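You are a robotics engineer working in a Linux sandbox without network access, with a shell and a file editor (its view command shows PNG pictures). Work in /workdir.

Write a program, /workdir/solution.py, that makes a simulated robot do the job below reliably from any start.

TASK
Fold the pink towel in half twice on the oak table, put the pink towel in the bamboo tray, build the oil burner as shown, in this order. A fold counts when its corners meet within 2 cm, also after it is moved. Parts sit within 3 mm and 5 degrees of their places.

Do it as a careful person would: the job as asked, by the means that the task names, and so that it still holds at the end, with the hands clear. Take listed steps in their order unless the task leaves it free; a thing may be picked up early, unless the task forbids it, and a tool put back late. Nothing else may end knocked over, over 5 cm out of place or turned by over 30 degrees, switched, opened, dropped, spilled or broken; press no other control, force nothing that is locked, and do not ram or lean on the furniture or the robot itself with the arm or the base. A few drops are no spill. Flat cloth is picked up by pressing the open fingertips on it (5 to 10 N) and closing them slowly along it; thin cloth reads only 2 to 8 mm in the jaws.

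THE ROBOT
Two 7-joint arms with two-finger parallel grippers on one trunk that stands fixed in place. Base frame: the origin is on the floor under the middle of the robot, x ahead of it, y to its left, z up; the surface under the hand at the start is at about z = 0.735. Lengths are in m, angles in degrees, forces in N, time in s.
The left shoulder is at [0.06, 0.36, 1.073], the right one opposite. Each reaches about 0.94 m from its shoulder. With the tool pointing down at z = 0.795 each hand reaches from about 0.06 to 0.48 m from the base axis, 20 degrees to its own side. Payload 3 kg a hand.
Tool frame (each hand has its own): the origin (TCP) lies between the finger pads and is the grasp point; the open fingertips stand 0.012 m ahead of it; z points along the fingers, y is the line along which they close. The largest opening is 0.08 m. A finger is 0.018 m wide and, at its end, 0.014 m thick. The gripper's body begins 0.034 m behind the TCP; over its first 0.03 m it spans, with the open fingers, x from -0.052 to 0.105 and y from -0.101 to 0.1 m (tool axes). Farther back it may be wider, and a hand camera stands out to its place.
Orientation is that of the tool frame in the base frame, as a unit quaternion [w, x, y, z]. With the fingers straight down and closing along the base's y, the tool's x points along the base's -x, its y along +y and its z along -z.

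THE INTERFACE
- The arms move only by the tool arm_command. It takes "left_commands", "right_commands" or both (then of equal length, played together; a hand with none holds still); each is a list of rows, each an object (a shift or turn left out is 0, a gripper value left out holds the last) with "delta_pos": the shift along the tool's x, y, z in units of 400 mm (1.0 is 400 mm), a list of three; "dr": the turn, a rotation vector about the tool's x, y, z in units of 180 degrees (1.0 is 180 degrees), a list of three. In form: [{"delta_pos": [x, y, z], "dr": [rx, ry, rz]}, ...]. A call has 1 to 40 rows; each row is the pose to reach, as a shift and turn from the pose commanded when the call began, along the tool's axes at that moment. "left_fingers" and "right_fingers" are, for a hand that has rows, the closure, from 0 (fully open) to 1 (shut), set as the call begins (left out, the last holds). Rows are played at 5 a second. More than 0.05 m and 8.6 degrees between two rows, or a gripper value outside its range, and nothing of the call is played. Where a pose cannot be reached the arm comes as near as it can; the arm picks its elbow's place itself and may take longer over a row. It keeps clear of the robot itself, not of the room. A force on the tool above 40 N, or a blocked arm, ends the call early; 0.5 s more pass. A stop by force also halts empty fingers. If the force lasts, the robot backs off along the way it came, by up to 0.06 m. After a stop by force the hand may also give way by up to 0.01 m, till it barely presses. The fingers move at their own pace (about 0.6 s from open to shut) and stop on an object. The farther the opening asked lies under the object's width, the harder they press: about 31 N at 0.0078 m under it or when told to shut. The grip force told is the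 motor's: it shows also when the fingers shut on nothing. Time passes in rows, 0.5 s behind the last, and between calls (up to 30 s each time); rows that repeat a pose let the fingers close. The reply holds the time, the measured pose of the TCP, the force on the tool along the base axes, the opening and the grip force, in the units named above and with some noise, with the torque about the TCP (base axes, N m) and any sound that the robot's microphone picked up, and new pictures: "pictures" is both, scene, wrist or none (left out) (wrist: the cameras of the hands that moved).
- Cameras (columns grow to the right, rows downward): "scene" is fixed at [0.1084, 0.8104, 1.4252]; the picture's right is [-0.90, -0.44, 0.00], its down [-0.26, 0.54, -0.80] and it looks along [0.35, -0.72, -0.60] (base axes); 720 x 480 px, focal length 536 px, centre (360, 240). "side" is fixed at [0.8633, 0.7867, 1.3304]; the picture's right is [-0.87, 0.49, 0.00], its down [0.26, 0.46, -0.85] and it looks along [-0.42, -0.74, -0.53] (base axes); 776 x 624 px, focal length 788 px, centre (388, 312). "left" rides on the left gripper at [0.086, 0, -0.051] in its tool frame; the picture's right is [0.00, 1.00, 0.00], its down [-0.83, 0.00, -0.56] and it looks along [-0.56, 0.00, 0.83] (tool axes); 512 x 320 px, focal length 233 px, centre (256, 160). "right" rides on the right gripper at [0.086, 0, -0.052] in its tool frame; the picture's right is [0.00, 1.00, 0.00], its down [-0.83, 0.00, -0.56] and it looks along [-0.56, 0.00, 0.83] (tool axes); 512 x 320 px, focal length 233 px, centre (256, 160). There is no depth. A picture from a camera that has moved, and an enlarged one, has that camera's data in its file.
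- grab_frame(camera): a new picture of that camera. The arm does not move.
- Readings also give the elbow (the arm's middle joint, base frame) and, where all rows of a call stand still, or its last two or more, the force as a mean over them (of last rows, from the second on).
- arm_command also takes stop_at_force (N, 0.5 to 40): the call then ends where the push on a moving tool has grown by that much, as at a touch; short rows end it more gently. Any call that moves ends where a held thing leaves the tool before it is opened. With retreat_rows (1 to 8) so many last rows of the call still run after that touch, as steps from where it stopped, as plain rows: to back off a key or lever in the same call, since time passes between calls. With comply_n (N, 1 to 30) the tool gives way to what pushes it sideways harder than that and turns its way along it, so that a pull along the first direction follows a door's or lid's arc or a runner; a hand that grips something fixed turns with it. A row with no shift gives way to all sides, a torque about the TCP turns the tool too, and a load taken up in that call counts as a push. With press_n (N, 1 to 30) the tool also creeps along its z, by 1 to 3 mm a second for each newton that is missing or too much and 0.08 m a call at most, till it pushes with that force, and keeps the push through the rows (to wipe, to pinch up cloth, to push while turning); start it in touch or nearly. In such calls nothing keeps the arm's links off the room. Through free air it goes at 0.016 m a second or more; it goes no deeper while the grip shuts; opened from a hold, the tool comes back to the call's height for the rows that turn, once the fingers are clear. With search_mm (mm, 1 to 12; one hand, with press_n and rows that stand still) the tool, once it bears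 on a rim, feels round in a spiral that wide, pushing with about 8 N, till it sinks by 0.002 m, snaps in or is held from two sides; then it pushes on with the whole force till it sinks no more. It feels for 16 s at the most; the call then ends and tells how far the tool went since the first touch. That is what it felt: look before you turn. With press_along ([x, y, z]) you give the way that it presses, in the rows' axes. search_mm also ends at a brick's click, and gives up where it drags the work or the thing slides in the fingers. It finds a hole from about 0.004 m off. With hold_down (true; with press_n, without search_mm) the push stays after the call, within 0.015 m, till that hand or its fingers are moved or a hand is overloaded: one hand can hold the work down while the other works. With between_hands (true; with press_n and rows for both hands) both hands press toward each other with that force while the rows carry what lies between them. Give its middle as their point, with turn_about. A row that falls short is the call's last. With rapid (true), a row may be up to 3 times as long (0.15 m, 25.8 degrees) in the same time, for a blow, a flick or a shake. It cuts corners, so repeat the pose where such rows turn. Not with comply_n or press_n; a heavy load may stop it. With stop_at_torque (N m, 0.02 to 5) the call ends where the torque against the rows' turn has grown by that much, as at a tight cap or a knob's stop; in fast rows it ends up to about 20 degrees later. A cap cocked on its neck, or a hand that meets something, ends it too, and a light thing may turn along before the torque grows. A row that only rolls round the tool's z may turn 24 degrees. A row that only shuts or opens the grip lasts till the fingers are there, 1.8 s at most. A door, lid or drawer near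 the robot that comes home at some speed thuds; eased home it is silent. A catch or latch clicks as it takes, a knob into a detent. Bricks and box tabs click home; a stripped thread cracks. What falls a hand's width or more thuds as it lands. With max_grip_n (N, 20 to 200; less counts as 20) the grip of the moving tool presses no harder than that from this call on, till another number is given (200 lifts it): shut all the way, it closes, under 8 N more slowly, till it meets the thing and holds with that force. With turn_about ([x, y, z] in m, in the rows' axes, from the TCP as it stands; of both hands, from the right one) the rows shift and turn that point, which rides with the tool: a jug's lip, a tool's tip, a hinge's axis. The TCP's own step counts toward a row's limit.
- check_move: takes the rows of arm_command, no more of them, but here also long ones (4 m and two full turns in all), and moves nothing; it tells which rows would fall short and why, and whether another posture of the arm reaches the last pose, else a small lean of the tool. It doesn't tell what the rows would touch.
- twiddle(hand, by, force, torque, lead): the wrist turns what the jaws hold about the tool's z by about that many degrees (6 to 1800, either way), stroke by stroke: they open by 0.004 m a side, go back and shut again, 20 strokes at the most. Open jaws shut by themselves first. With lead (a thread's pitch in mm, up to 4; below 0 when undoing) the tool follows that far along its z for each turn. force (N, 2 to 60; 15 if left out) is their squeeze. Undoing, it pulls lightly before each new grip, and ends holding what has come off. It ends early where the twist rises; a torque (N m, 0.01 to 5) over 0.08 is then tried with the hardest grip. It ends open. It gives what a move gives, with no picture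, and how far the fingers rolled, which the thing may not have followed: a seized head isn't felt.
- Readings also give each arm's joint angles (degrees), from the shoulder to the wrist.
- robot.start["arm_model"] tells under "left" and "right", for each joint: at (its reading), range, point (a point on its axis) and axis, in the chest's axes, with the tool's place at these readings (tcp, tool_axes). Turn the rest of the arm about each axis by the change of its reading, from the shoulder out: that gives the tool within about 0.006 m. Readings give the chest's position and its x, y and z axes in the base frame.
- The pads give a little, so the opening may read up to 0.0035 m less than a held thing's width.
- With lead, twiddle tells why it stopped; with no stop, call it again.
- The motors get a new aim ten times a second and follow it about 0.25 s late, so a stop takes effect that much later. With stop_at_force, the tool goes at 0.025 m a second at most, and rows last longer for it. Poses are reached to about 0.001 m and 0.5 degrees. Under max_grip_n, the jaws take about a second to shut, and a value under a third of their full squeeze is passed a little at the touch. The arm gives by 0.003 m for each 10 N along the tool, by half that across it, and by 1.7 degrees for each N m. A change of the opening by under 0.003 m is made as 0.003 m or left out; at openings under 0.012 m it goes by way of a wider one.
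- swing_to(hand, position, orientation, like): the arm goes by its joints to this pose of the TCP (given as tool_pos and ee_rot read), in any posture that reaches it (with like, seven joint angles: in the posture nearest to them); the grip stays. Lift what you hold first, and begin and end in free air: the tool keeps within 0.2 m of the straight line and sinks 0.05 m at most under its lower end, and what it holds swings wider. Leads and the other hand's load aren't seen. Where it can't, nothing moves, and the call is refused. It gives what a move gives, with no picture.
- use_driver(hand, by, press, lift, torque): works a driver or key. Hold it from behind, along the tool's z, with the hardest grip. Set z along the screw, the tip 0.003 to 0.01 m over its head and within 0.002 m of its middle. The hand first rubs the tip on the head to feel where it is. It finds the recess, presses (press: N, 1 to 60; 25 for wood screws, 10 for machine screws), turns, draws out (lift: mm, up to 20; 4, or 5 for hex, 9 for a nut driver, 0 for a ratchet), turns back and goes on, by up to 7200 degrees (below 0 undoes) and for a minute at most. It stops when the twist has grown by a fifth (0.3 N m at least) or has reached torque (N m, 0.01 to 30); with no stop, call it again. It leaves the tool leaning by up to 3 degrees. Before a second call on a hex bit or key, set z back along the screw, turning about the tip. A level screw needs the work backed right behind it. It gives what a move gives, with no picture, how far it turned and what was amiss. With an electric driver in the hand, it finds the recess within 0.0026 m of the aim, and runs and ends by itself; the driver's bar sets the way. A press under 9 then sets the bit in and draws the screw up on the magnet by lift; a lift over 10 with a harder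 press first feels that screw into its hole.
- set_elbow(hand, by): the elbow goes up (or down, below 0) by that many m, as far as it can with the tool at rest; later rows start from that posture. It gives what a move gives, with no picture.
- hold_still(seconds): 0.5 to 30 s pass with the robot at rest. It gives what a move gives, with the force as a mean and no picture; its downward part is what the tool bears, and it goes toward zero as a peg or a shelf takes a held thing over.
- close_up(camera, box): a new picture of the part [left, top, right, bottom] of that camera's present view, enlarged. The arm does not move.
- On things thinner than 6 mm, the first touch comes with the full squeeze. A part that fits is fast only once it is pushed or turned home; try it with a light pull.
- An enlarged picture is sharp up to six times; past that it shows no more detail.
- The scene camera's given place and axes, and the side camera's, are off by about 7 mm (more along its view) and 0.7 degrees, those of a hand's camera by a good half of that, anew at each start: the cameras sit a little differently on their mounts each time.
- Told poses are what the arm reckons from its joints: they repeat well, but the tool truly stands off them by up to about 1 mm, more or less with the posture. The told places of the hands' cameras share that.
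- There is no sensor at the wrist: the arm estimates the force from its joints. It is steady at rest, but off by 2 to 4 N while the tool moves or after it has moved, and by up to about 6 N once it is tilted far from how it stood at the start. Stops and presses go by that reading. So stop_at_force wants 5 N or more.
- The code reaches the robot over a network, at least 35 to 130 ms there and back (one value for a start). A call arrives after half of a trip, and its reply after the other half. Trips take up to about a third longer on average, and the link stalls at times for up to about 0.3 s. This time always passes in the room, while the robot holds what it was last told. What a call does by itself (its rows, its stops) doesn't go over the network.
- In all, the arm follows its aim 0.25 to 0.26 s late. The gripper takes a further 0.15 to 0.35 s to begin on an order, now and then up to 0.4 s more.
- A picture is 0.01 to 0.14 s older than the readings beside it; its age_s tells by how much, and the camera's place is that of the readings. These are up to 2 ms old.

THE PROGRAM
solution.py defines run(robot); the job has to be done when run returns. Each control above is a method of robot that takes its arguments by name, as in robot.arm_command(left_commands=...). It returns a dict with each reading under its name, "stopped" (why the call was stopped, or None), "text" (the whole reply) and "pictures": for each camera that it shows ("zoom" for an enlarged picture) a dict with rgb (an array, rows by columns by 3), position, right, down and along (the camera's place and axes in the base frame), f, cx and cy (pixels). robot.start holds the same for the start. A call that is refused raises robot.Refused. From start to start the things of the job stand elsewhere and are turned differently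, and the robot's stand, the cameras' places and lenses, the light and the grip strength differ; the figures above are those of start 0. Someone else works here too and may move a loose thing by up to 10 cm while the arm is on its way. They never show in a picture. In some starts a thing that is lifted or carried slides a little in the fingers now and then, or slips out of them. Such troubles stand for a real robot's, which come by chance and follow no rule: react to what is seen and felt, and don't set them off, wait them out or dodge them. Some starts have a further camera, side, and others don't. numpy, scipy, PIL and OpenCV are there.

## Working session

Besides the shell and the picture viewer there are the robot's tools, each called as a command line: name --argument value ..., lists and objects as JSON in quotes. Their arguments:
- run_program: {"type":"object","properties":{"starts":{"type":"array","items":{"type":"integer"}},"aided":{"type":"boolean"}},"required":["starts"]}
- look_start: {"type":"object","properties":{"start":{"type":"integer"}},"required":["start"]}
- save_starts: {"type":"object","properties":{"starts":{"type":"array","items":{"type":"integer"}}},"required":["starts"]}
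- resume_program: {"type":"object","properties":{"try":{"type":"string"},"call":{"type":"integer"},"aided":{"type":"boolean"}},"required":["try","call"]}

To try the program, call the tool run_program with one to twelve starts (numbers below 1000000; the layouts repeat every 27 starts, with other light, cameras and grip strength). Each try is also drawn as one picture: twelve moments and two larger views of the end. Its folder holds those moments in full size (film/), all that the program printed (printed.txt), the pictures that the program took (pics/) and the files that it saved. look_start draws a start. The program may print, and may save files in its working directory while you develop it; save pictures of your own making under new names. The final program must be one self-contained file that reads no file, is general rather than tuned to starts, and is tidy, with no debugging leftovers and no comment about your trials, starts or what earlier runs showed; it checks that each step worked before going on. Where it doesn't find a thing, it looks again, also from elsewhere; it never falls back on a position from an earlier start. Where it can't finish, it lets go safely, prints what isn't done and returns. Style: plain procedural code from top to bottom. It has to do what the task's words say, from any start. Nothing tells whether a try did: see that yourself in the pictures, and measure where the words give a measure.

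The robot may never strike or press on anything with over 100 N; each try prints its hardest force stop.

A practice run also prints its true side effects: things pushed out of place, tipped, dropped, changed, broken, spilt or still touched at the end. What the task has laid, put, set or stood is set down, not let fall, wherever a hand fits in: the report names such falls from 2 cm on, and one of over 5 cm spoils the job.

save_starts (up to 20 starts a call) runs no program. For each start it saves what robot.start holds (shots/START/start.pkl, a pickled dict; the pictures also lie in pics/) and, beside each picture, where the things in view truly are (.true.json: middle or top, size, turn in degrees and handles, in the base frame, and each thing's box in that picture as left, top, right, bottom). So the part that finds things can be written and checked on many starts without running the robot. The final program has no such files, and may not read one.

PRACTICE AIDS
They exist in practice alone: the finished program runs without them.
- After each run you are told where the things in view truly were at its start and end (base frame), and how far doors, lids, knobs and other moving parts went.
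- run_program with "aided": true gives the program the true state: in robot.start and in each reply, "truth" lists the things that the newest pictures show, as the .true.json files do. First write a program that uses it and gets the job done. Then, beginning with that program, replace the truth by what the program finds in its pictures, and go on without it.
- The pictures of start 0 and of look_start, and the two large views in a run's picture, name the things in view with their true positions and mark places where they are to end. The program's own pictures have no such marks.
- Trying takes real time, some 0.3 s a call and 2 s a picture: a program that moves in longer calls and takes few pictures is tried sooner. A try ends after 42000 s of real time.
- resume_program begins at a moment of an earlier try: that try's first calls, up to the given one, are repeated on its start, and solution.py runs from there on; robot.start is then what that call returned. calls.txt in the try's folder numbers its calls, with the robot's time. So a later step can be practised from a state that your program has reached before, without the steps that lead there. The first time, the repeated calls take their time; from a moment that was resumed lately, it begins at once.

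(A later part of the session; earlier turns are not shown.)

```bash
cd /workdir && cat src/g_towel.py src/h_main.py
```

```text
# ---------------------------------------------------------------- handling the towel

def choose_place():
    """Choose where the towel's near hem lies while it is folded: beside the bamboo tray, as near as the arms allow."""
    middle = world['bamboo'][0][1] + 0.128 + LONG / 2
    asides = np.abs([middle + SIDE[hand] * (LONG / 2 - INSET) - shoulder(hand)[1] for hand in HANDS])
    ends = np.maximum(world['front'] + 0.025, 0.06 + np.sqrt(np.maximum(0, 0.335 ** 2 - asides ** 2)))
    left, right = np.maximum(ends, ends.max() - 0.045)
    world['place'] = np.array([(left + right) / 2, middle, TABLE]), bearing((LONG - 2 * INSET, right - left))


def fold_place(depth=0.0, aside=0.0, z=TABLE):
    """A point behind and to the left of the middle of that hem."""
    origin, yaw = world['place']
    return at(origin + depth * heading(yaw) + aside * heading(yaw + 90), z)


def see_towel(near, distance, name, z=TABLE + 0.003):
    """The towel's whole outline, looking from farther off or from elsewhere where need be."""
    for _ in range(4):
        edge, whole = towel_outline(look_at('right', near, distance, name, opening=0.08), z)
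        if whole:
            return edge
        near = fold_place(0.15) if edge is None else edge.mean(0)
        distance = min(distance + 0.06, 0.48)
    if edge is None:
        raise Trouble('the towel was not found')
    return edge


def across(direction, near_yaw):
    """The orientation, nearest to a yaw, in which the fingers close along a direction."""
    return down(near_yaw + (bearing(direction) - near_yaw) % 180 - 90)


def gripping(hands):
    return all(0.0015 < gap(hand) < 0.02 for hand in hands)


def marks_near(edge, p):
    return edge[np.linalg.norm((edge - p)[:, :2], axis=1) < 0.03]


def press_on(hand, p, R, opening, force, marks):
    """Press the open fingers down at p, shifted as a close look shows these marks of the outline to be.

    False, with the hand in the air, if the outline is no longer there or the wrist has wound itself up."""
    if not travel({hand: (at(p, 0.81), R)}, 0.86, {hand: opening}, rest=1):
        return False
    edge = towel_outline(snap(hand, 'hover'), marks[0, 2])[0]
    if edge is None:
        return False
    tree, shift = spatial.cKDTree(edge), np.zeros(3)
    for _ in range(15):
        misses, nearest = tree.query(marks + shift)
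        shift = (edge[nearest] - marks).mean(0)
    note_shift(hand, shift, misses)  # DEV
    if np.linalg.norm(shift) > 0.025 or np.median(misses) > 0.006:
        return False
    move({hand: (at(p + shift, 0.785), R)})
    move({hand: (p + shift + UP * 0.004, R)}, step=0.003, stop_at_force=8)
    stay([hand], 3, press_n=force)
    note_joints('', hand, 45)  # DEV
    if abs(state['now'][hand + '_joint angles'][4]) < 110:
        return True
    unwind(hand)
    return False


def pinch_edge(hand, p, out, R, marks, opening=0.034, lean=7, beyond=0.004, rolls=(7, 3, 0)):
    """Take flat cloth by its edge at p: the inner finger pins it while the outer one scoops the edge up against it."""
    if not press_on(hand, at(p - (opening / 2 - beyond) * out, 0.751), leaned(R, out, lean), opening, 6, marks):
        return False
    stroke = (opening - 0.012) / 3.2
    for roll in rolls:
        p, R = pose(hand)
        opening -= stroke
        shift = (UP * np.radians(roll) * opening - out * stroke) / 2
        play({hand: [(p + shift * share, leaned(R, out, -roll * share)) for share in (0.5, 1)]}, {hand: opening}, press_n=6)
    stay([hand], 1, {hand: 0}, press_n=6, max_grip_n=200)
    note_grip('edge', hand)  # DEV
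    return gripping([hand])


def bite(hand, p, R, opening, marks):
    """Take a corner of cloth between fingers that stand on the table on both sides of it."""
    if not press_on(hand, at(p, 0.748), R, opening, 5, marks):
        return False
    for step in np.arange(opening - 0.015, 0.025, -0.015):
        stay([hand], 1, {hand: step}, press_n=5)
    stay([hand], 1, {hand: 0}, press_n=5, max_grip_n=200)
    note_grip('bite', hand)  # DEV
    return gripping([hand])


def release(hands, opening=0.05):
    if hands:
        stay(hands, 1, dict.fromkeys(hands, opening))
        rise(hands, 0.08)


def has_room(hand, p, R, points, openings=(0.05, 0.025, 0)):
    """Whether a hand can close at p without meeting anything but the towel."""
    return on_table(p) and strain(hand, at(p, 0.79), R) < 0.01 and all(clearance(p, R, opening, points) > 0.002 for opening in openings)


def plan_corner(hand, corner, flat, turn, points):
    """How a hand takes a corner: whether by an edge pinch, and the orientations for taking and for holding it."""
    tip, hem, side = corner
    hold = down(turn - 90 * SIDE[hand])
    for pinch in (flat, not flat):
        inward = hem if pinch else unit(hem + side)
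        take, p = across(np.cross(inward, UP), turn - 90 * SIDE[hand]), tip + INSET * inward + 0.012 * pinch * side
        if has_room(hand, at(p, 0.752), take, points) and has_room(hand, at(p, 0.764), hold, points, [0.01]):
            return corner, pinch, take, hold
    return None


def plan_hem(edge, spread):
    """A plan for each hand to take a corner of the likeliest hem that both have room for; none if there is no such hem."""
    points, quality = obstacles(), dict(outline_corners(edge))
    pairs = hem_pairs(edge)
    if spread:
        pairs = sorted(((score - 3 * (edge[i, 0] + edge[j, 0]) / 2, i, j) for score, i, j in pairs
                        if apart(edge[i], edge[j]) > 0.345), reverse=True)
    for score, first, second in pairs:
        if score < pairs[0][0] - (1.0 if spread else 0.3):
            break
        (a, a_hem, a_side), (b, b_side, b_hem) = corner_at(edge, first), corner_at(edge, second)
        ends = sorted([((a, a_hem, a_side), quality[first]), ((b, b_hem, b_side), quality[second])], key=lambda end: -end[0][0][1])
        chord = unit(ends[0][0][0] - ends[1][0][0])
        plans = {hand: plan_corner(hand, corner, spread and sharp > 0.8 and abs(corner[1] @ chord) > 0.9, bearing(chord) - 90, points)
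                 for hand, (corner, sharp) in zip(HANDS, ends)}
        note_hem(score, a, b, plans, quality[first], quality[second])  # DEV
        if all(plans.values()) and apart(a, b) > 0.21:
            return plans
    return {}


def take_corner(hand, edge, plan):
    """Take a corner as planned, trying again if the fingers close on nothing."""
    (tip, hem, side), pinch, take, hold = plan
    marks, out = marks_near(edge, tip), -unit(side - (side @ hem) * hem)
    for depth in (0.018, 0.013, 0.028):
        if pinch:
            taken = pinch_edge(hand, tip + INSET * hem, out, take, marks)
        else:
            taken = bite(hand, tip + depth * unit(hem + side), take, 2 * depth + 0.018, marks)
        if taken:
            return pinch or move({hand: (pose(hand)[0] + UP * 0.012, hold)})
        if pose(hand)[0][2] > 0.8:
            break
        release([hand])
    return False


def take_one(edge, indices, hands):
    """Take the first of these corners of an outline that one of these hands has room for."""
    points = obstacles()
    for index in indices:
        tip, ahead, behind = corner = corner_at(edge, index)
        inward = unit(ahead + behind)
        for hand in hands[::1 if tip[1] > fold_place()[1] else -1]:
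            R = across(np.cross(inward, UP), -60 * SIDE[hand])
            if has_room(hand, at(tip + INSET * inward, 0.752), R, points):
                note_one(hand, tip, inward)  # DEV
                make_way(OTHER[hand])
                return take_corner(hand, edge, (corner, False, R, R))
    return False


def take_next(hand):
    """While the other hand holds the towel, take the corner that trails farthest from it."""
    edge = towel_outline(look_at(hand, fold_place(0.09, 0.1 * SIDE[hand] - 0.03), 0.3, 'tip', opening=0.08))[0]
    corners = [] if edge is None else outline_corners(edge)
    indices = [index for index, _ in corners if apart(edge[index], pose(OTHER[hand])[0]) > 0.185]
    return take_one(edge, sorted(indices, key=lambda index: -SIDE[hand] * edge[index, 1])[:1], [hand])


def both_hands(depth, half, z, aside=0.0):
    """Both hands over the folding place with the towel between them, this far behind its near edge."""
    return {hand: (fold_place(depth, aside + SIDE[hand] * half, z), down(world['place'][1] - 90 * SIDE[hand])) for hand in HANDS}


def hang_towel(widest):
    """Lift the towel, draw it straight between the hands and shake it out. Returns half their distance; 0 after a slip."""
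    half = min(apart(pose('left')[0], pose('right')[0]) / 2, widest) - 0.008
    lifted = {hand: (at(pose(hand)[0], max(0.8, pose(hand)[0][2])), pose(hand)[1]) for hand in HANDS}
    if not (move(lifted, both_hands(0.1, half, 0.95), both_hands(0.1, half, 1.07), step=0.035) and gripping(HANDS)):
        return 0
    raise_elbows(HANDS)
    taut = not move(both_hands(0.1, widest, 1.07), step=0.002, stop_at_force=5)
    note_grip('taut', 'left')  # DEV
    half = apart(pose('left')[0], pose('right')[0]) / 2 - 0.003 * taut
    move(*(both_hands(depth, half, 1.07) for depth in (0.14, 0.1, 0.06, 0.1) * 2), step=0.048, rest=5)
    return half if gripping(HANDS) else 0


def trail_towel(hand):
    """Let the towel hang from one hand and draw it sideways onto the table, so that its lowest corner trails."""
    other, depth, landing = OTHER[hand], 0.09, -0.03 - 0.1 * SIDE[hand]
    if gripping(HANDS):
        move(both_hands(0.1, 0.12, 1.1), step=0.035)
    stay([other], 1, {other: 0.08})
    park(other)
    p, R = pose(hand)
    top, hold = fold_place(depth, landing, 1.225), down(world['place'][1] - 90 * SIDE[hand])
    high = leaned(hold, shoulder(hand) - top, 25)
    move({hand: (at(p, max(p[2], 0.82)), R)}, {hand: (at((p + top) / 2, max(p[2], 1.05)), hold)}, {hand: (top, high)}, step=0.03, rest=4)
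    way = ((0.1, 1.175, high), (0.2, 1.125, hold), (0.37, 0.86, hold))
    return move(*({hand: (fold_place(depth, landing + run * SIDE[hand], z), R)} for run, z, R in way), step=0.025) and gripping([hand])


def put_back():
    """Lay down on the table what the hands still hold."""
    holding = [hand for hand in HANDS if gripping([hand])]
    if holding and pose(holding[0])[0][2] > 0.86:
        holding = holding[:1]
        trail_towel(holding[0])
    if holding:
        move({hand: (at(pose(hand)[0], 0.775), pose(hand)[1]) for hand in holding}, step=0.02)
    release([hand for hand in HANDS if gap(hand) < 0.02])


def lay_half(half, aside, nearer=0.0):
    """Drag the lower half of the hanging towel onto the table, so that its free hem trails flat toward the robot."""
    way = ((-0.045, 1.024), (-0.005, 1.005), (0.045, 0.965), (0.165, 0.92), (0.186, 0.875))
    return (move(*(both_hands(depth - nearer, half, 1.09, aside) for depth in (0, -0.045)), step=0.03, rest=3)
            and move(*(both_hands(depth - nearer, half, z, aside) for depth, z in way), step=0.02)
            and gripping(HANDS))


def farthest():
    """How far back the leaflet lets the hands lay the towel."""
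    return np.clip(((leaflet_points() - fold_place()) @ heading(world['place'][1])).min() - 0.095, 0.186, 0.275)


def take_upper_tip(hand):
    """Two corners trail from the towel's diagonal. Take the one on this hand's side, unless it lies beneath the other.

    The hem of the upper one runs on across the cloth, past the notch between the two."""
    view = look_at(hand, fold_place(0.09, 0.04 * SIDE[hand]), 0.27, 'tips', opening=0.08)
    edge = towel_outline(view)[0]
    corners = [] if edge is None else [index for index, _ in outline_corners(edge)]
    tips = sorted(corners, key=lambda index: apart(edge[index], fold_place(-0.2)))[:2]
    if len(tips) < 2:
        return False
    left, right = sorted(tips, key=lambda index: -edge[index, 1])
    run = np.roll(edge, -left, 0)[:(right - left) % len(edge) + 1]
    notch = run[np.argmax(np.cross(run - edge[left], edge[left] - edge[right])[:, 2])]
    image, shifts, tips = tones(view), shift_grid(0.003), dict(left=left, right=right)

    def hem_score(side):
        ways = [heading(yaw) for yaw in bearing(notch - edge[tips[side]]) + np.arange(-12, 13, 2)]
        return max(edge_score(view, image, line(notch + 0.015 * way, notch + 0.06 * way, 24), 1.5, shifts).max() for way in ways)

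    note_tips(hand, hem_score('left'), hem_score('right'), edge[left], edge[right])  # DEV
    return hem_score(hand) > hem_score(OTHER[hand]) and take_one(edge, [tips[hand]], [hand])


def find_hem(hand, free):
    """Get from any hold on the towel to its diagonal, by the corners that hang lowest, and from there to a long hem.

    free is the hand that first lets go of the diagonal. Returns half the hands' distance, or 0 if that fails."""
    half = 0
    for _ in range(8):
        diagonal = half > 0.205 and lay_half(half, -0.02) and move(both_hands(farthest(), half, 0.82, -0.02), step=0.025)
        hand = hand if gripping([hand]) else OTHER[hand]
        if diagonal:
            release([free])
            hand = free = OTHER[free]
            taken = take_upper_tip(OTHER[hand])
        else:
            taken = gripping([hand]) and trail_towel(hand) and take_next(OTHER[hand])
            if not taken:
                break
        hand, half = (OTHER[hand], hang_towel(0.24)) if taken else (hand, 0)
        if diagonal and 0.16 < half < 0.195:
            return half
    return 0


def free_corners():
    """The two corners of the hem that lies on the table, as the hands' cameras see them; None unless it lies flat."""
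    corners = [corner_near(towel_outline(snap(hand, 'half'))[0], fold_place(0.01, SIDE[hand] * LONG / 2), 0.05)
               for hand in HANDS]
    note_half(corners)  # DEV
    if any(corner is None for corner in corners) or abs(apart(corners[0][0], corners[1][0]) - LONG) > 0.012:
        return None
    return corners[0][0], corners[1][0]


def fold_over(half, left, right):
    """Bring the held hem down on the one that lies on the table, let go and stroke it home."""
    along = unit(left - right)
    back = np.cross(along, UP)

    def hem(short, z):
        return {hand: (at((left + right) / 2 + (SIDE[hand] * half - 0.008) * along + short * back, z), across(back, -90 * SIDE[hand]))
                for hand in HANDS}

    if not (move(hem(0.13, 0.862), hem(0.08, 0.815), hem(0.026, 0.772), step=0.02) and gripping(HANDS)):
        return False
    note_before(1)  # DEV
    move(hem(0.018, 0.77), hem(0.011, 0.768), step=0.008, openings=dict.fromkeys(HANDS, 0.032))
    move(hem(-0.03, 0.772), step=0.012)
    move(hem(-0.03, 0.8), hem(-0.01, 0.83), rest=1)
    note_after(1)  # DEV
    move(hem(0.03, 0.86))
    return True


def measures(edge, length, width):
    """Whether an outline is that of a neat rectangle of this size."""
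    _, sides, fill = box_of(edge)
    note_box(sides, fill)  # DEV
    return -0.015 < sides[0] - length < 0.014 + 0.06 * length and -0.015 < sides[1] - width < 0.024 and fill > 0.86


def take_towel(layered):
    """Look at the towel and hang it up by a long hem; if its corners may lie on each other, begin with one hand.

    Returns half the hands' distance, or 0 after a mishap, and whether both hands hold the hem flat."""
    edge = see_towel(fold_place(0.125), 0.39, 'spread')
    spread = signed_area(edge) > 0.62 * LONG * SHORT
    plans = plan_hem(edge, spread) if spread or not layered else {}
    if plans:
        park('right')
        if all(take_corner(hand, edge, plans[hand]) for hand in HANDS):
            half = hang_towel(LONG / 2 - 0.005)
            if half > 0.143 or pose('left')[0][2] < 0.86:
                return half, half > LONG / 2 - INSET - 0.008 and all(plan[1] for plan in plans.values())
    else:
        corners = [index for index, _ in sorted(outline_corners(edge), key=lambda corner: -corner[1])]
        take_one(edge, corners + list(range(0, len(edge), 15)), HANDS)
    hand = min(HANDS, key=gap)
    return find_hem(hand, 'left' if np.prod((pose(hand)[0] - edge.mean(0))[:2]) > 0 else 'right'), False


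def fold_once(layered):
    """Hang the towel up by a long hem; fold it if it hangs straight, else lay it out flat and take it anew."""
    for _ in range(10):
        half, straight = take_towel(layered)
        aside, nearer = (0, 0) if straight else (0.006, 0.012)
        for _ in range(2 if straight else 1):
            laid = half and lay_half(half, aside, nearer)
            corners = laid and straight and free_corners()
            if corners or not laid:
                break
        if corners and fold_over(half, *corners):
            return
        if laid and not corners:
            move(both_hands(min(farthest(), 0.23), half, 0.805, aside), step=0.025)
            layered = True
        put_back()
    raise Trouble('the towel could not be folded')


def fold_again(edge):
    """Take the strip by its left end, draw it clear of the bamboo tray and lay that end on the other one."""
    hand = 'right'
    corner, _, _, left = box_of(edge)[0]
    along = unit(left - corner)
    back, R = np.cross(along, UP), across(along, 0)

    def room(spot):
        within = inside(spot + np.linspace(-0.05, 0.021, 12)[:, None] * along, *world['tray'], 0.27, 0.22)
        return min(0.014, max(-within.max(), within.min() - 0.005))

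    spots = [edge[np.argmin(np.linalg.norm((edge - left - depth * back)[:, :2], axis=1))]
             for depth in (0.07, 0.065, 0.075, 0.06, 0.08, 0.055, 0.085, 0.05)]
    spot = max(spots, key=room)
    depth = (spot - corner) @ back
    note_spot(depth, room(spot))  # DEV

    def end(short, z, nearer=-0.011):
        return {hand: (at(corner + (depth - nearer) * back + short * along, z), R)}

    if not (pinch_edge(hand, spot, along, R, marks_near(edge, spot), 0.044, 8, 0.007, (0, 0, 0)) and gap(hand) > 0.0055):
        release([hand])
        return False
    draw = max(0, world['bamboo'][0][1] + 0.158 - corner[1])
    p, corner = pose(hand)[0], corner + draw * along
    if not (move({hand: (at(p, 0.772), R)}, {hand: (at(p + draw * along, 0.775), R)}, step=0.01)
            and move(end(0.3, 0.86), end(0.19, 0.915), step=0.025, rest=1) and gripping([hand])):
        release([hand])
        return False
    seen = corner_near(towel_outline(snap(hand, 'top'), TABLE + 0.006)[0], corner, 0.03)
    note_top(seen, corner)  # DEV
    if seen:
        corner = seen[0]
    move(end(0.11, 0.85, 0.01), end(0.05, 0.784, 0.01), step=0.02)
    move(end(0.045, 0.782), step=0.008)
    note_before(2)  # DEV
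    move(end(0.035, 0.78), end(0.015, 0.778), end(-0.03, 0.782), end(-0.04, 0.84), step=0.015, openings={hand: 0.04})
    return True


def put_in_tray(edge, corner, depth, least):
    """Bite the corner where all four layers end and draw the folded towel into the tray, turning it to fit.

    Returns where that corner was left."""
    hand, (centre, _) = 'right', world['bamboo']
    tip, ahead, behind = corner_near(edge, corner, 0.2)
    inward = unit(ahead + behind)
    p, R = at(tip + depth * inward, 0.748), across(np.cross(inward, UP), bearing(inward))
    if bite(hand, p, R, 0.08, marks_near(edge, tip)) and gap(hand) > least:
        p = at(pose(hand)[0], 0.782)
        stops = [(p + 0.135 * (inward - heading(yaw)), down(yaw)) for yaw in np.linspace(bearing(inward), max(105, bearing(inward)), 5)]
        way = ((-0.01, 0.08, 110), (0.0, 0.035, 115), (0.015, -0.01, 125), (0.04, -0.045, 135), (0.075, -0.058, 145))
        stops += [(at(centre + (x, y, 0), 0.785), down(yaw)) for x, y, yaw in way if centre[1] + y < p[1] or yaw == 145]
        move(*({hand: stop} for stop in stops), step=0.012)
        tip = pose(hand)[0]
        move({hand: (at(tip, min(tip[2], 0.76)), pose(hand)[1])}, step=0.008)
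    release([hand], 0.08)
    note_after(3)  # DEV
    return tip


def fold_towel():
    """Fold the towel twice and put it in the tray, measuring it after each step; if it is untidy, start afresh."""
    folds, bites = 0, ((0.031, 0.009), (0.026, 0.009), (0.029, 0.007))
    for turn in range(20):
        if folds == 0:
            fold_once(turn > 0)
            folds, tries = 1, 0
        elif folds == 1:
            edge = see_towel(fold_place(0.07), 0.3, 'strip', TABLE + 0.006)
            folds = 1 + fold_again(edge) if measures(edge, LONG, SHORT / 2) else 0
            corner, near = fold_place(0, -LONG / 2), fold_place(0.05, -0.07)
        else:
            edge = see_towel(near, 0.28, 'packet', TABLE + 0.014)
            if not measures(edge, LONG / 2, SHORT / 2):
                folds = 0
            elif inside(edge, *world['bamboo'], 0.284, 0.23).min() > -0.004:
                return
            else:
                corner = put_in_tray(edge, corner, *bites[tries % len(bites)])
                tries += 1
                near = world['bamboo'][0] if apart(corner, edge.mean(0)) > 0.2 else edge.mean(0)
    raise Trouble('the towel does not lie folded in the tray')
def run(robot):
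    state.update(robot=robot, now=robot.start)
    try:
        survey()
        choose_place()
        find_parts()
        heap = see_towel(fold_place(0.15), 0.38, 'heap')
        filled = np.concatenate([heap.mean(0) + (heap[::3] - heap.mean(0)) * share for share in np.arange(0.2, 1.01, 0.1)])
        world['heap'] = np.concatenate([filled + UP * z for z in (0.005, 0.025)])
        make_room()
        del world['heap']
        fold_towel()
        build_burner()
    except Trouble as trouble:
        print('Not done:', trouble)
    park(*HANDS)
```

```bash
cd /workdir && cat src/c_see.py src/d_fit.py
```

```text
# ---------------------------------------------------------------- cameras

def project(view, points):
    d = np.asarray(points, float) - view['position']
    depth = np.maximum(d @ view['along'], 1e-3)
    return np.stack([view['cx'] + view['f'] * (d @ view['right']) / depth,
                     view['cy'] + view['f'] * (d @ view['down']) / depth], -1)


def rays(view, pixels):
    pixels = np.asarray(pixels, float)
    return (view['along'] + (pixels[..., :1] - view['cx']) / view['f'] * view['right']
            + (pixels[..., 1:] - view['cy']) / view['f'] * view['down'])


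def locate(view, pixels, z):
    """Where the rays through these pixels meet the level z."""
    ray = rays(view, pixels)
    return view['position'] + ray * (z - view['position'][2]) / np.minimum(ray[..., 2:], -1e-3)


def sample(image, pixels):
    """The image's values at pixels (any shape by 2); NaN outside it."""
    flat = np.asarray(pixels, np.float32).reshape(-1, 2) - 0.5
    count = len(flat)
    grid = np.pad(flat, ((0, -count % 512), (0, 0))).reshape(-1, 512, 2)
    values = cv2.remap(image, grid, None, cv2.INTER_LINEAR, borderValue=(np.nan,) * 4)
    return values.reshape(-1, *image.shape[2:])[:count].reshape(*np.shape(pixels)[:-1], *image.shape[2:])


def fill_hull(mask, view, points):
    cv2.fillConvexPoly(mask, cv2.convexHull(project(view, points).round().astype(np.int32)), 1)


def finger_mask(view):
    """The pixels that the fingers hide."""
    p, R = view['tool']
    mask = np.zeros(view['rgb'].shape[:2], np.uint8)
    for side in (-1, 1):
        corners = [(x * wide, side * (view['gap'] / 2 + y), z) for z, wide, thick in ((0.013, 0.0105, 0.0155), (-0.04, 0.014, 0.03))
                   for x in (-1, 1) for y in (-0.0015, thick)]
        fill_hull(mask, view, p + np.array(corners) @ R.T)
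    return mask > 0


def on_table(points, margin=0.0):
    depth, across = points[..., 0] - world['front'], points[..., 1] - world['middle']
    return (depth > margin) & (depth < 0.68 - margin) & (np.abs(across) < 0.6 - margin)


def pixel_grid(view):
    rows, columns = view['rgb'].shape[:2]
    return np.stack(np.meshgrid(np.arange(columns) + 0.5, np.arange(rows) + 0.5), -1)


# ---------------------------------------------------------------- seeing the towel

def pinkness(view):
    r, g, b = cv2.split(cv2.GaussianBlur(view['rgb'].astype(np.float32), (0, 0), 0.8))
    return (r - g - 1.3 * np.abs(g - b)) / (r + 30)


def towel_mask(view):
    pink = pinkness(view)
    pink[~on_table(locate(view, pixel_grid(view), TABLE), -0.05)] = -1
    core = ndimage.binary_opening(pink > 0.13, iterations=2)
    loose = ndimage.binary_opening(pink > 0.03)
    labels, count = ndimage.label(loose)
    if not core.any():
        return core
    loose = ndimage.binary_fill_holes(labels == 1 + np.argmax(ndimage.sum(core, labels, range(1, count + 1))))
    level = ndimage.maximum_filter(ndimage.median_filter(pink, 3), 7) / 2 - 0.04
    return loose & (ndimage.binary_erosion(loose, iterations=3) | (pink > level))


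def towel_outline(view, z=TABLE + 0.003):
    """The towel's outline, counter-clockwise in steps of 2 mm, or None; also whether all of it is in view."""
    mask = towel_mask(view)
    if mask.sum() < 300:
        return None, False
    hidden = finger_mask(view)
    hidden[[0, -1]] = hidden[:, [0, -1]] = True
    whole = not (ndimage.binary_dilation(mask, iterations=2) & hidden).any()
    fine = cv2.resize(cv2.GaussianBlur(mask.astype(np.float32), (0, 0), 0.7), None, fx=3, fy=3) > 0.45
    contour = max(cv2.findContours(fine.astype(np.uint8), cv2.RETR_EXTERNAL, cv2.CHAIN_APPROX_NONE)[0], key=len)
    points = locate(view, (contour[:, 0] + 0.5) / 3, z)
    points = ndimage.uniform_filter1d(points, 7, axis=0, mode='wrap')
    if signed_area(points) < 0:
        points = points[::-1]
    run = np.r_[0, np.cumsum(np.linalg.norm(np.diff(points, axis=0), axis=1))]
    steps = np.arange(0, run[-1], 0.002)
    return np.stack([np.interp(steps, run, points[:, k]) for k in range(3)], 1), whole


def signed_area(points):
    x, y = points[:, 0], points[:, 1]
    return float(x @ np.roll(y, -1) - y @ np.roll(x, -1)) / 2


def outline_corners(edge):
    """Convex corners of an outline as (index, how much like a corner of flat cloth it is)."""
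    def turn(reach):
        a, b = edge - np.roll(edge, reach, 0), np.roll(edge, -reach, 0) - edge
        return np.degrees(np.arctan2(a[:, 0] * b[:, 1] - a[:, 1] * b[:, 0], (a * b).sum(1)))

    near, far = turn(5), turn(16)
    peaks = np.nonzero((near + far == ndimage.maximum_filter1d(near + far, 31, mode='wrap')) & (far > 40))[0]
    return [(i, min(near[i], far[i], 80) / 80 - max(0, abs(near[i] - far[i]) - 12) / 80 - max(0, far[i] - 110) / 60) for i in peaks]


def corner_at(edge, index):
    """The tip of a corner, where its two sides meet, and the directions of the next side and the one before."""
    sides = [edge[(index + way * np.arange(3, 18)) % len(edge)] for way in (1, -1)]
    ahead, behind = (unit(side[8:].mean(0) - side[:7].mean(0)) for side in sides)
    middles = [side.mean(0) for side in sides]
    run = np.linalg.lstsq(np.stack([ahead, -behind], 1), middles[1] - middles[0], rcond=None)[0][0]
    tip = middles[0] + run * ahead
    return (tip if apart(tip, edge[index]) < 0.008 else edge[index]), ahead, behind


def corner_near(edge, guess, reach):
    """The outline's corner that is nearest to a guess, or None."""
    corners = [] if edge is None else [index for index, _ in outline_corners(edge) if apart(edge[index], guess) < reach]
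    return corner_at(edge, min(corners, key=lambda index: apart(edge[index], guess))) if corners else None


def box_of(edge):
    """The smallest rectangle round an outline (corners from the near right on), its sides and how full it is."""
    corners = cv2.boxPoints(cv2.minAreaRect(edge[:, :2].astype(np.float32) * 1000)) / 1000
    corners = np.array(sorted((at(p, TABLE) for p in corners), key=lambda p: bearing(p - at(corners.mean(0), TABLE))))
    sides = sorted(apart(corners[1], corners[k]) for k in (0, 2))
    return corners, sides[::-1], signed_area(edge) / np.prod(sides)


def hem_pairs(edge):
    """Pairs of corners that may end one hem, the likeliest first, as (score, first index, second index)."""
    corners, pairs = outline_corners(edge), []
    for i, first in corners:
        for j, second in corners:
            run = np.roll(edge, -i, 0)[:(j - i) % len(edge) + 1]
            length = apart(edge[i], edge[j])
            if 0.15 < length < 0.42:
                bulge = np.abs(np.cross(run - edge[i], unit(edge[j] - edge[i]))[:, 2]).max()
                detour = len(run) * 0.002 / length - 1
                across = abs(edge[i, 1] - edge[j, 1])
                pairs.append((first + second + 2 * length + 4 * across - 12 * bulge - 2 * detour, i, j))
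    return sorted(pairs, reverse=True)


# ---------------------------------------------------------------- fitting shapes to edges

def channel(view, weights):
    """A mix of the colours, smoothed a little."""
    return cv2.GaussianBlur(view['rgb'].astype(np.float32) @ np.array(weights, np.float32), (0, 0), 0.6)


def circle(centre, radius, count=40):
    """Points of a level circle and its direction at each; a radius under 0 makes it a hole."""
    out = ring((0, 0, 0), 1, count)
    return centre + abs(radius) * out, np.sign(radius) * np.cross(UP, out)


def line(a, b, count=12):
    return np.linspace(a, b, count), np.tile(unit(np.subtract(b, a)), (count, 1))


def joined(*curves):
    return tuple(np.concatenate(part) for part in zip(*curves))


def rounded(centre, yaw, length, width, radius):
    """The outline of a level rectangle with round corners."""
    corners, curves = rectangle(centre, yaw, length - 2 * radius, width - 2 * radius), []
    for k in range(4):
        out = np.array([heading(yaw + 90 * k + angle) for angle in np.linspace(0, 90, 2 + int(radius / 0.004))])
        a, b = corners[k], corners[(k + 1) % 4]
        curves += [(a + radius * out, np.cross(UP, out)),
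                   line(a + radius * out[-1], b + radius * out[-1], int(apart(a, b) / 0.007))]
    return joined(*curves)


def cylinder(foot, radius, low, high, eye):
    """What is seen of an upright cylinder: the near arc of its foot, its two sides and its top."""
    toward = bearing(eye - foot)
    half = np.degrees(np.arccos(min(radius / max(apart(eye, foot), 1e-6), 0.99)))
    near = np.array([heading(toward + angle) for angle in np.linspace(-half, half, 14)])
    arc, count = foot + UP * low + radius * near, 2 + int((high - low) / 0.004)
    return [(arc, np.cross(UP, near)), *(line(p, p + UP * (high - low), count) for p in arc[[0, -1]]),
            circle(foot + UP * high, radius)]


def tones(view):
    """The picture on a log scale, with NaN where the fingers or parts in the way hide it."""
    image = np.log(cv2.GaussianBlur(view['rgb'].astype(np.float32), (0, 0), 0.6) + 25)
    if 'gap' in view:
        hidden = finger_mask(view).astype(np.uint8)
        for kind, foot in view.get('in the way', []):
            ends = [ring(foot + UP * z, PARTS[kind]['radius'] + 0.003) for z in (0.006, PARTS[kind]['height'])]
            fill_hull(hidden, view, np.concatenate(ends))
        image[hidden > 0] = np.nan
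    return image


def edge_score(view, image, edges, span, shifts=ORIGIN):
    """How well the picture's edges follow the curves (0 to 1), for each shift of them."""
    points, along = edges
    tangent = project(view, points + 1e-4 * along) - project(view, points)
    tangent *= span / np.linalg.norm(tangent, axis=1, keepdims=True)
    pixels = project(view, points + shifts)
    across, beside = (np.linalg.norm(sample(image, pixels - d) - sample(image, pixels + d), axis=-1)
                      for d in (tangent[:, ::-1] * (1, -1), tangent))
    fit = (across - beside) / np.sqrt(across ** 2 + beside ** 2 + 0.15 ** 2)
    return np.nansum(fit, -1) / np.sqrt(len(points) * np.maximum(np.isfinite(fit).sum(-1), 1))


def shift_grid(reach, rise=0.0):
    steps, levels = np.arange(-reach, reach + 1e-5, 0.001), np.arange(-rise, rise + 1e-5, 0.001)
    return np.stack(np.meshgrid(steps, steps, levels), -1).reshape(-1, 1, 3)


def climb(score, start, steps):
    """The parameters near start with the best score, and that score."""
    best = optimize.minimize(lambda x: -score(start + x * steps), np.zeros(len(steps)), method='Nelder-Mead', options=dict(
        initial_simplex=np.vstack([np.zeros(len(steps)), np.eye(len(steps))]), xatol=0.03, fatol=1e-3))
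    return start + best.x * steps, -best.fun


def fit_shape(view, shape, place, reach, yaws=(0,)):
    """Fit shape(place, yaw) to a picture, within reach of a place. Returns the place, the yaw and the score."""
    image, shifts = tones(view), shift_grid(reach)
    scores = np.array([edge_score(view, image, shape(place, yaw), 1.5, shifts) for yaw in yaws])
    turn, shift = np.unravel_index(np.argmax(scores), scores.shape)
    best, score = climb(lambda x: edge_score(view, image, shape(at(x, place[2]), x[2]), 0.8),
                        at(place + shifts[shift, 0], yaws[turn]), np.array([0.0007, 0.0007, 0.7]))
    return at(best, place[2]), best[2], score


def part_edges(kind, foot, eye):
    if kind == 'tealight':
        return circle(foot + UP * 0.016, 0.019)
    if kind == 'dish':
        return joined(*cylinder(foot, 0.0288, 0.0075, 0.021, eye))
    if kind == 'chimney':
        return joined(*cylinder(foot, 0.029, 0, 0.068, eye), circle(foot + UP * 0.068, 0.0248))
    return joined(*cylinder(foot, 0.0122, 0.0005, 0.033, eye)[:3], *cylinder(foot, 0.0094, 0.045, 0.0603, eye)[1:])


def fit_part(view, kind, foot, reach):
    foot, _, score = fit_shape(view, lambda place, yaw: part_edges(kind, place, view['position']), foot, reach)
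    return foot, score


def base_edges(centre, yaw):
    return joined(rounded(centre, yaw, 0.17, 0.0796, 0.0375), circle(centre, -0.0297),
                  *(circle(centre + side * 0.06 * heading(yaw), -0.0132, 24) for side in (-1, 1)))


def pad_edges(opening):
    """The outlines of the two dark finger pads in the tool frame."""
    edges = np.array([[(9, 1, 9.4), (9, 6, 9.4)], [(9, 9.2, 7.4), (9, 8.6, -4.1)], [(7, 8.6, -5.1), (-7, 8.6, -5.1)],
                      [(-9, 6, -5.1), (-9, 1, -5.1)], [(0, -3.7, 0.5), (2, -3.7, 3)]]) / 1000 + (0, opening / 2, 0)
    return joined(*(line(b, a, 8) for a, b in edges), *(line(a, b, 8) for a, b in edges * (1, -1, 1)))


def mounted(picture, tool, mount):
    """The picture of a hand's camera, placed by the tool's pose and the camera's mount (x, y, z, roll)."""
    p, R = tool
    along = unit([-0.5623, 0, 0.8269])
    right = Rotation.from_rotvec(along * mount[3]).apply([0, 1, 0])
    return dict(picture, tool=tool, position=p + R @ mount[:3], along=R @ along, right=R @ right, down=R @ np.cross(along, right))


def fit_mount(picture, opening):
    """Where the camera sits on its hand, from the place of the finger pads in its picture, and the fit's score."""
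    image, edges, tool = tones(picture), pad_edges(opening), (ORIGIN, np.eye(3))
    shifts = shift_grid(0.014, 0.014)
    scores = edge_score(mounted(picture, tool, np.r_[CAMERA, 0]), image, edges, 1.5, shifts)
    return climb(lambda mount: edge_score(mounted(picture, tool, mount), image, edges, 0.8),
                 np.r_[CAMERA - shifts[np.argmax(scores), 0], 0], np.array([0.0005, 0.0005, 0.0005, 0.005]))


# ---------------------------------------------------------------- searching the table

def table_map(z):
    x, y = np.meshgrid(np.arange(0.1, 1.2, CELL), np.arange(-0.8, 0.8, CELL), indexing='ij')
    return np.stack([x, y, np.full_like(x, z)], -1)


def hidden_mask(view):
    """The pixels that show the fingers or the leaflet."""
    mask = finger_mask(view).astype(np.uint8)
    if 'leaflet' in world:
        sheet = leaflet_points(0.01)
        sheet = sheet[(sheet - view['position']) @ view['along'] > 0.02]
        if len(sheet):
            fill_hull(mask, view, sheet)
    return mask > 0


def from_above(views, weights, z):
    """A colour mix of each view as a map of the level z; NaN where the view shows nothing of it."""
    grid = table_map(z)
    return np.array([sample(np.where(hidden_mask(view), np.nan, channel(view, weights)), project(view, grid)) for view in views])


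def seen_mean(maps):
    return np.nansum(maps, 0) / np.maximum(np.isfinite(maps).sum(0), 1)


def match(maps, shape, yaws=(0,)):
    """For each place on the map, how well the maps fall across the outline shape(yaw), and the best yaw."""
    slopes = np.array([np.gradient(cv2.GaussianBlur(level, (5, 5), 0.9)) for level in maps])
    slopes = seen_mean(slopes / np.sqrt((slopes ** 2).sum(1, keepdims=True) + 3 ** 2)).astype(np.float32)
    scores = []
    for yaw in yaws:
        points, along = shape(yaw)
        cells = np.round(points[:, :2] / CELL).astype(int)
        half = np.abs(cells).max(0)
        kernel = np.zeros((*(2 * half + 1), 2), np.float32)
        np.add.at(kernel, tuple((cells + half).T), np.cross(UP, along)[:, :2] / len(points))
        scores.append(sum(cv2.filter2D(slopes[k], -1, kernel[..., k], borderType=cv2.BORDER_CONSTANT) for k in (0, 1)))
    return np.max(scores, 0), np.array(yaws, float)[np.argmax(scores, 0)]


def find_shape(views, weights, z, shape, yaws=(0,), depth=0.0):
    """The place, yaw and score of the best match of a level outline, at least this far behind the table's front."""
    score, yaw = match(from_above(views, weights, z), shape, yaws)
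    grid = table_map(z)
    if 'front' in world:
        score[~on_table(grid) | (grid[..., 0] < world['front'] + depth)] = -1
    best = np.unravel_index(np.argmax(score), score.shape)
    return grid[best], yaw[best], score[best]


def table_edges(yaw):
    """The table's front edge and the near halves of its sides, round the middle of the front edge."""
    a, b, c, d = np.array([(0.4, 0.61, 0), (-0.01, 0.61, 0), (-0.01, -0.61, 0), (0.4, -0.61, 0)])
    return joined(line(a, b, 40), line(b, c, 80), line(c, d, 40))


def leaflet_edge(yaw):
    return line(0.21 * heading(yaw + 90), -0.21 * heading(yaw + 90), 60)


def tray_edges(yaw):
    return rounded(ORIGIN, yaw, 0.27, 0.22, 0.012)


def bamboo_edges(yaw):
    inner, along = rounded(ORIGIN, yaw, 0.268, 0.214, 0.01)
    return joined(rounded(ORIGIN, yaw, 0.284, 0.23, 0.015), (inner, -along))
```

```bash
cd /workdir && cat dev/hooks.py dev/full.sh dev/res.py dev/tt.py dev/x9.py; ls dev tmp | head -120
```

```text
PICS=[]
def keep(name,hand,view):
    r=state.get('last',{}); v=dict(view,hand=hand); v['png']=cv2.imencode('.png',v.pop('rgb'))[1].tobytes()
    PICS.append((name,v,r.get('truth'),{k:x for k,x in state['now'].items() if k not in('pictures','truth','text','arm_model')},dict(state.get('lay',{}),call=state.get('calls'),world={k:x for k,x in copy.deepcopy(world).items() if k!='heap'})))
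    if name in('spread','strip','packet','tray','half','top'):
        t=truth('pink towel')
        if t:
            c=np.array(t[0]['own_corners']); state['c']=c
            if name=='strip':
                l=np.argsort(c[:,1]); r=sorted(l[:2],key=lambda k:c[k,2]); l=sorted(l[2:],key=lambda k:-c[k,2]); state['roles']=o=r+l; q=np.array([rel(p) for p in c])
                print(f"@{state['calls']} STRIP L {mm(q[o[2]]-q[o[3]])} R {mm(q[o[1]]-q[o[0]])}")
            elif name in('packet','tray'):
                o=state.get('roles',np.argsort(c[:,2])); off=(t[0]['centre']-world['bamboo'][0])[:2]; tr=abs(off[1])<.1
                q=np.array([(p[1],-p[0]) if tr else rel(p) for p in c])[o]
                print(f"@{state['calls']} {'TRAY' if tr else 'PACKET'} spread {mm([max(apart(p,q) for p in c for q in c)])} :",' '.join(mm(p-q[0]) for p in q[1:]),'| at',mm(off))
            elif name=='spread': print(f"@{state['calls']} t={state['now']['t']} spread: open {t[0]['lies_open']}",' '.join(mm(rel(p)) for p in c))
def dump(): pickle.dump(PICS,open('pics.pkl','wb'))
def truth(name=None): return [x for x in state.get('last',{}).get('truth') or [] if name in (None,x['name'])]
_call=call
def call(name,**a):
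    state['calls']=state.get('calls',0)+1; r=_call(name,**a)
    if r.get('pictures'): state['last']=r
    return r
def lay(name): return [t for t in LAYOUTS[state['lay']['n']] if t['name']==name]
def guess_layout(T):
    return min(LAYOUTS,key=lambda s:sum(min([apart(t.get('centre',t.get('top')),u.get('centre',u.get('top'))) for u in LAYOUTS[s] if u['name']==t['name']] or [0]) for t in T))
def note_survey(*sc):
    o=f'survey {np.round(sc,2)}'
    if 'lay' in state:
        b=lay('bamboo tray')[0]; b=np.array(b.get('top') or b['centre']); o+=f" layout {state['lay']['n']} table {mm([world['front']-b[0]+.2,world['middle']-b[1]-.345])} bamboo {mm((world['bamboo'][0]-b)[:2])}"
        for t in lay('oil burner leaflet'): o+=f" leaflet {mm((world['leaflet'][0]-t['centre']+.0965*heading(t['yaw']+90))[:2])}"
    print(o)
def note_parts(sc): print(f"@{state['calls']} parts",np.round(sc,2))
def near_true(kind,p):
    c=[t for t in truth() if KIND.get(t['name'])==kind]
    return min(c,key=lambda t:apart(t['centre'],p)) if c else None
def note_fit(tag,kind,foot,score,seat=None):
    t=near_true(kind,foot); e=apart(foot,t['centre']) if t else 0
    if seat is not None:
        B=truth('burner base'); o=''
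        if t and B: o=f" true: tilt {t['tilt']} foot {t['foot_top_z'][0]} r {mm([apart(t['centre'],B[0]['centre'])])}"
        print(f"  {kind} seat off {mm1([apart(foot,seat)])} q {score:.2f}"+o)
    elif score<.5 or e>.0025: print(f"  {tag} {kind} q {score:.2f} err {mm1([e])}",t and t['tilt'])
def note_plan(part,plan): print(f"@{state['calls']} {part['kind']} {plan[0][0]} yaws {yaw_of(plan[0],plan[1]):.0f},{yaw_of(plan[0],plan[2]):.0f} pitch {np.degrees(np.arcsin(plan[1][2,0])):.0f}",end=' ')
def note_depth(hand,p): print('dz',mm1([pose(hand)[0][2]-p[2]]),end=' ')
def note_base(c,yaw,score):
    B=truth('burner base'); print(f"[base {score:.2f} {mm1([apart(c,B[0]['centre'])]) if B else ''}]",end='')
def note_grip(tag,h): print(f"  @{state['calls']} taut {mm([apart(pose('left')[0],pose('right')[0])])} gaps {mm1([gap(h) for h in HANDS])}" if tag=='taut' else f"@{state['calls']} {tag} gap {mm1([gap(h)])} z {mm(pose(h)[0][2:])}")
def note_shift(h,s,m): print(f"  {h[0]} shift {mm(s[:2])} ({mm1([np.median(m)])})",end=' ')
def note_hem(score,a,b,plans,qa,qb): print(f"  hem {score:.2f} {mm(rel(a))} {mm(rel(b))} len {mm([apart(a,b)])} q {qa:.2f} {qb:.2f} {''.join('-' if not p else 'P' if p[1] else 'B' for p in plans.values())}")
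def note_one(h,tip,inward):
    t=truth('pink towel'); print(f"  @{state['calls']} one {h[0]} {mm(rel(tip))} dir {bearing(inward):.0f}",t and 'true '+mm([min(apart(tip,c) for c in t[0]['own_corners'])]))
def note_half(cs):
    c=state.get('c'); print('  half',[None if k is None else mm(rel(k[0]))+('' if c is None else ' err '+mm((k[0]-min(c,key=lambda p:np.linalg.norm(p-k[0])))[:2])) for k in cs])
def note_tips(h,l,r,a,b):
    t=truth('pink towel'); z=t and [min(t[0]['own_corners'],key=lambda c:apart(c,p)) for p in(a,b)]
    print(f'  tips {h[0]}:{l:.2f},{r:.2f}',z and mm([apart(z[0],a),apart(z[1],b)]))
def note_miss(ends): print(f"  @{state['calls']} MISS {miss(ends):.1f}",*(mm(pose(h)[0]-e[0]) for h,e in ends.items()))
def note_before(k):
    for h in HANDS[k-1:]: snap(h,'before%d'%k)
    t=truth('pink towel')
    if t:
        c=np.array(t[0]['own_corners']); q=np.array([rel(p) for p in c])
        if k==1:
            l=np.argsort(c[:,1]); o=sorted(l[:2],key=lambda k:c[k,2])+sorted(l[2:],key=lambda k:-c[k,2])
            print(f"@{state['calls']} BEFORE L {mm(q[o[2]]-q[o[3]])},{mm([c[o[2],2]-TABLE])} R {mm(q[o[1]]-q[o[0]])},{mm([c[o[1],2]-TABLE])}")
        else:
            o=state['roles']; print(f"@{state['calls']} BEFORE",*(f'{mm(q[j]-q[o[0]])},{mm([c[j,2]-TABLE])}' for j in o[1:]),'hand',mm(np.array(rel(pose('right')[0]))-q[o[0]]))
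def note_after(k):
    for h in HANDS[k>1:]: snap(h,'after%d'%k)
def note_box(sides,fill): print(f'  box {mm(sides)} fill {fill:.2f}')
def note_spot(d,r): print(f'  spot D {mm([d])} room {mm([r])}',end='')
def note_top(s,c): print('  top',s and mm((s[0]-c)[:2]),'rim gap',mm([c[1]-world['bamboo'][0][1]-.115]))
def note_joints(t,h,over=0):
    j=state['now'][h+'_joint angles']
    if abs(j[4])>=over: print(f"  {t} {h[0]} {np.round(j).astype(int).tolist()}",end='\n' if 'to' in t else ' ')
def rel(p): o,y=world['place']; return [(np.array(p)-o)@heading(y),(np.array(p)-o)@heading(y+90)]
_run=run
def run(robot):
    if robot.start.get('truth'): state['lay']={'n':guess_layout(robot.start['truth'])}
    try: _run(robot)
    except Exception: print(traceback.format_exc())
    finally: print('END t',state['now']['t'],'calls',state.get('calls')); dump()
#!/bin/bash
cd /workdir; dev/mk.sh src/[b-h]_*.py dev/layouts.py dev/hooks.py "$@"
# res.py RUN NAME index extra.py : build solution.py that resumes with the world of that picture
import sys,subprocess; sys.path.insert(0,'/workdir/dev')
from pk import load
import numpy as np,pickle,glob,os
W={}
for r in sorted(glob.glob('/workdir/runs/'+sys.argv[1])):
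    A=load(r); V=[v for v in A if v['name']==sys.argv[2]]
    if not V: continue
    v=V[int(sys.argv[3])]; M={}
    for u in A:
        p,R=u['tool']; al=np.array([-0.5623,0,0.8269]); ri=R.T@u['right']
        M[u['hand']+' mount']=np.r_[R.T@(u['position']-p),np.arcsin(np.cross([0,1,0],ri)@al)]
    W[round(v['now']['t'],1)]=dict(v['lay'],M=M,joints=None); print(os.path.basename(r),'call',v['lay']['call'],'t',v['now']['t'])
open('/workdir/tmp/res_w.py','w').write('WORLDS=pickle.loads(%r)\n'%pickle.dumps(W)+'''
def _run(robot):
    state.update(robot=robot,now=robot.start,calls=0)
    L=WORLDS[min(WORLDS,key=lambda t:abs(t-robot.start['t']))]; world.update(L['world']); state['lay']={'n':L['n']}; state.update(L['M'])
    robot.start=dict(robot.start,**{'left_joint angles':[7,7,6,108,-1,65,13],'right_joint angles':[7,7,5,110,-1,63,12]})
    job()
''')
subprocess.run(['/workdir/dev/full.sh','tmp/res_w.py',*sys.argv[4:]])
# tt.py GLOB [maxchars] : very terse towel log
import sys,glob,re
for r in sorted(glob.glob('/workdir/runs/'+sys.argv[1])):
    o=[]
    for l in open(r+'/log.txt'):
        l=l.strip()
        if m:=re.search(r'@(\d+) t=\S+ spread: open (\S+)',l): o.append(f'\n@{m[1]} S{m[2][1:]}')
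        if m:=re.search(r'hem \S+ \S+ \S+ len (\d+) q \S+ \S+ (\S\S)',l): o.append(m[2]+m[1])
        if m:=re.search(r'one (\w) \S+ dir \S+ (true (\d+))?',l): o.append(f'1{m[1]}({m[3]})')
        if m:=re.search(r'(bite|edge) gap (\S+)',l):
            if not 3<float(m[2])<6.5: o.append(m[1][0]+m[2])
        if m:=re.search(r'@(\d+) taut (\d+)',l): o.append(f'T{m[2]}')
        if m:=re.search(r'tips (.*)',l): o.append('<'+m[1].replace('0.','.')+'>')
        if l.startswith('half') and 'None' in l: o.append('half?')
        if m:=re.search(r'@(\d+) (STRIP|PACKET|TRAY|BEFORE) (.*?)( \| at.*)?$',l): o.append(f"{'' if m[2]=='BEFORE' else chr(10)}@{m[1]} {m[2][:3]} {m[3]}")
        if m:=re.search(r'box (\S+) fill (\S+)',l): o.append(f'[{m[1]} {m[2][1:]}]')
        if m:=re.search(r'\[@(\d+) (.*)\]',l):
            k='slip' if 'left the tool' in l else 'MEET' if 'meet' in l else 'LIM' if 'reach' in l else 'F40' if 'force on' in l else 'STOP:'+m[2][:40]
            o.append(f'!{k}@{m[1]}')
        if m:=re.search(r'MISS (\S+)',l): o.append('m'+m[1])
        if m:=re.search(r'spot D (\d+) room (\S+)',l): o.append(f'D{m[1]}/{m[2]}')
        if m:=re.search(r'(\w+) seat off (\S+) q (\S+)( true: tilt (\S+) foot (\S+) r (\d+))?',l): o.append(f'{m[1][:4]}:{m[2]}/{m[3][1:]}'+(f'({m[5]},{m[6][2:]},{m[7]})' if m[4] else ''))
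        if m:=re.search(r'(pre|at) (\w+) q (\S+) err (\S+)',l): o.append(f'{m[1]}-{m[2][:4]}{m[3][1:]}/{m[4]}')
        if m:=re.search(r'unwind (\w)',l): o.append('U'+m[1])
        if l.startswith(('END','Not','Trace','NOTE')) or 'Error' in l: o.append('\n'+l)
    o=[x for k,x in enumerate(o) if k==0 or re.sub(r'@\d+','',x)!=re.sub(r'@\d+','',o[k-1])]
    print('==',r.split('/')[-1],' '.join(o)[:int(sys.argv[2]) if len(sys.argv)>2 else 1500])
def cycle(start=0.03,z=0.772,aside=0.004):
    edge=see_towel(fold_place(0.1),0.37,'spread'); c=state['c']
    park('right'); idx={}; pts=obstacles()
    for h in HANDS:
        k=corner_near(edge,fold_place(0,SIDE[h]*LONG/2+aside),0.06)
        if k is None: print('no corner'); return False
        tip,a,b=k; hem,side=(a,b) if h=='left' else (b,a); idx[h]=int(np.argmin([apart(tip,p) for p in c]))
        if not take_corner(h,edge,((tip,hem,side),True,across(np.cross(hem,UP),-90*SIDE[h]),None)): release(HANDS); print('missed'); return True
    half=hang_towel(LONG/2-0.005)
    if not half: print('lost'); return False
    if not lay_half(half,aside,-0.03): print('lay failed'); return False
    def hem(d,z): return both_hands(d,half,z,aside)
    move(hem(0.13,0.862),hem(0.08,0.815),hem(start,z),step=0.02)
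    for h in HANDS: snap(h,'pre')
    c0=np.array(truth('pink towel')[0]['own_corners']); g=[gap(h) for h in HANDS]
    move(hem(start-0.008,z-.002),hem(start-0.015,z-.004),step=0.008,openings=dict.fromkeys(HANDS,0.032))
    move(hem(-0.03,z),step=0.012); move(hem(-0.03,0.8),hem(0.03,0.86)); snap('left','z')
    c1=np.array(truth('pink towel')[0]['own_corners']); O={h:np.array([0,SIDE[h]*LONG/2+aside]) for h in HANDS}
    print('CYC',start,z,'T',mm([2*half]),*(f"| {h[0]} g {mm1([g[k]])} pre {mm(rel(c0[idx[h]])-O[h])},{mm([c0[idx[h],2]-TABLE])} post {mm(rel(c1[idx[h]])-O[h])},{mm([c1[idx[h],2]-TABLE])}" for k,h in enumerate(HANDS)))
    return True
def job():
    for a in TRIALS:
        if not cycle(*a): break
dev:
aid.py
b1.py
c0.py
c1.py
calls.py
col.py
crop.py
devlib.py
e1.py
e10.py
e11.py
e12.py
e13.py
e14.py
e2.py
e3.py
e4.py
e5.py
e6.py
e7.py
e8.py
e9.py
free.py
full.sh
g1.py
g10.py
g11.py
g2.py
g3.py
g4.py
g5.py
g6.py
g7.py
g8.py
g9.py
h2.py
heaps.py
hooks.py
k1.py
kit.py
lay.py
layouts.py
lg.sh
lib0.py
loop.py
mk.sh
mont.py
nob.py
off.py
pk.py
res.py
room.py
shear.py
show.py
st.py
sum.sh
t1.py
t10.py
t2.py
t3.py
t4.py
t5.py
t6.py
t7.py
t8.py
t9.py
tab.py
tl.py
ts.sh
tt.py
x.sh
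x1.py
x2.py
x3.py
x4.py
x5.py
x6.py
x7.py
x8.py
x9.py
y1.py
z1.py
z2.py
z3.py
z4.py
z5.py
z6.py

tmp:
a.png
b.png
d_fit_old.py
g_old.py
log.txt
mounts.pkl
q.py
res_w.py
tr.py
v.py
```

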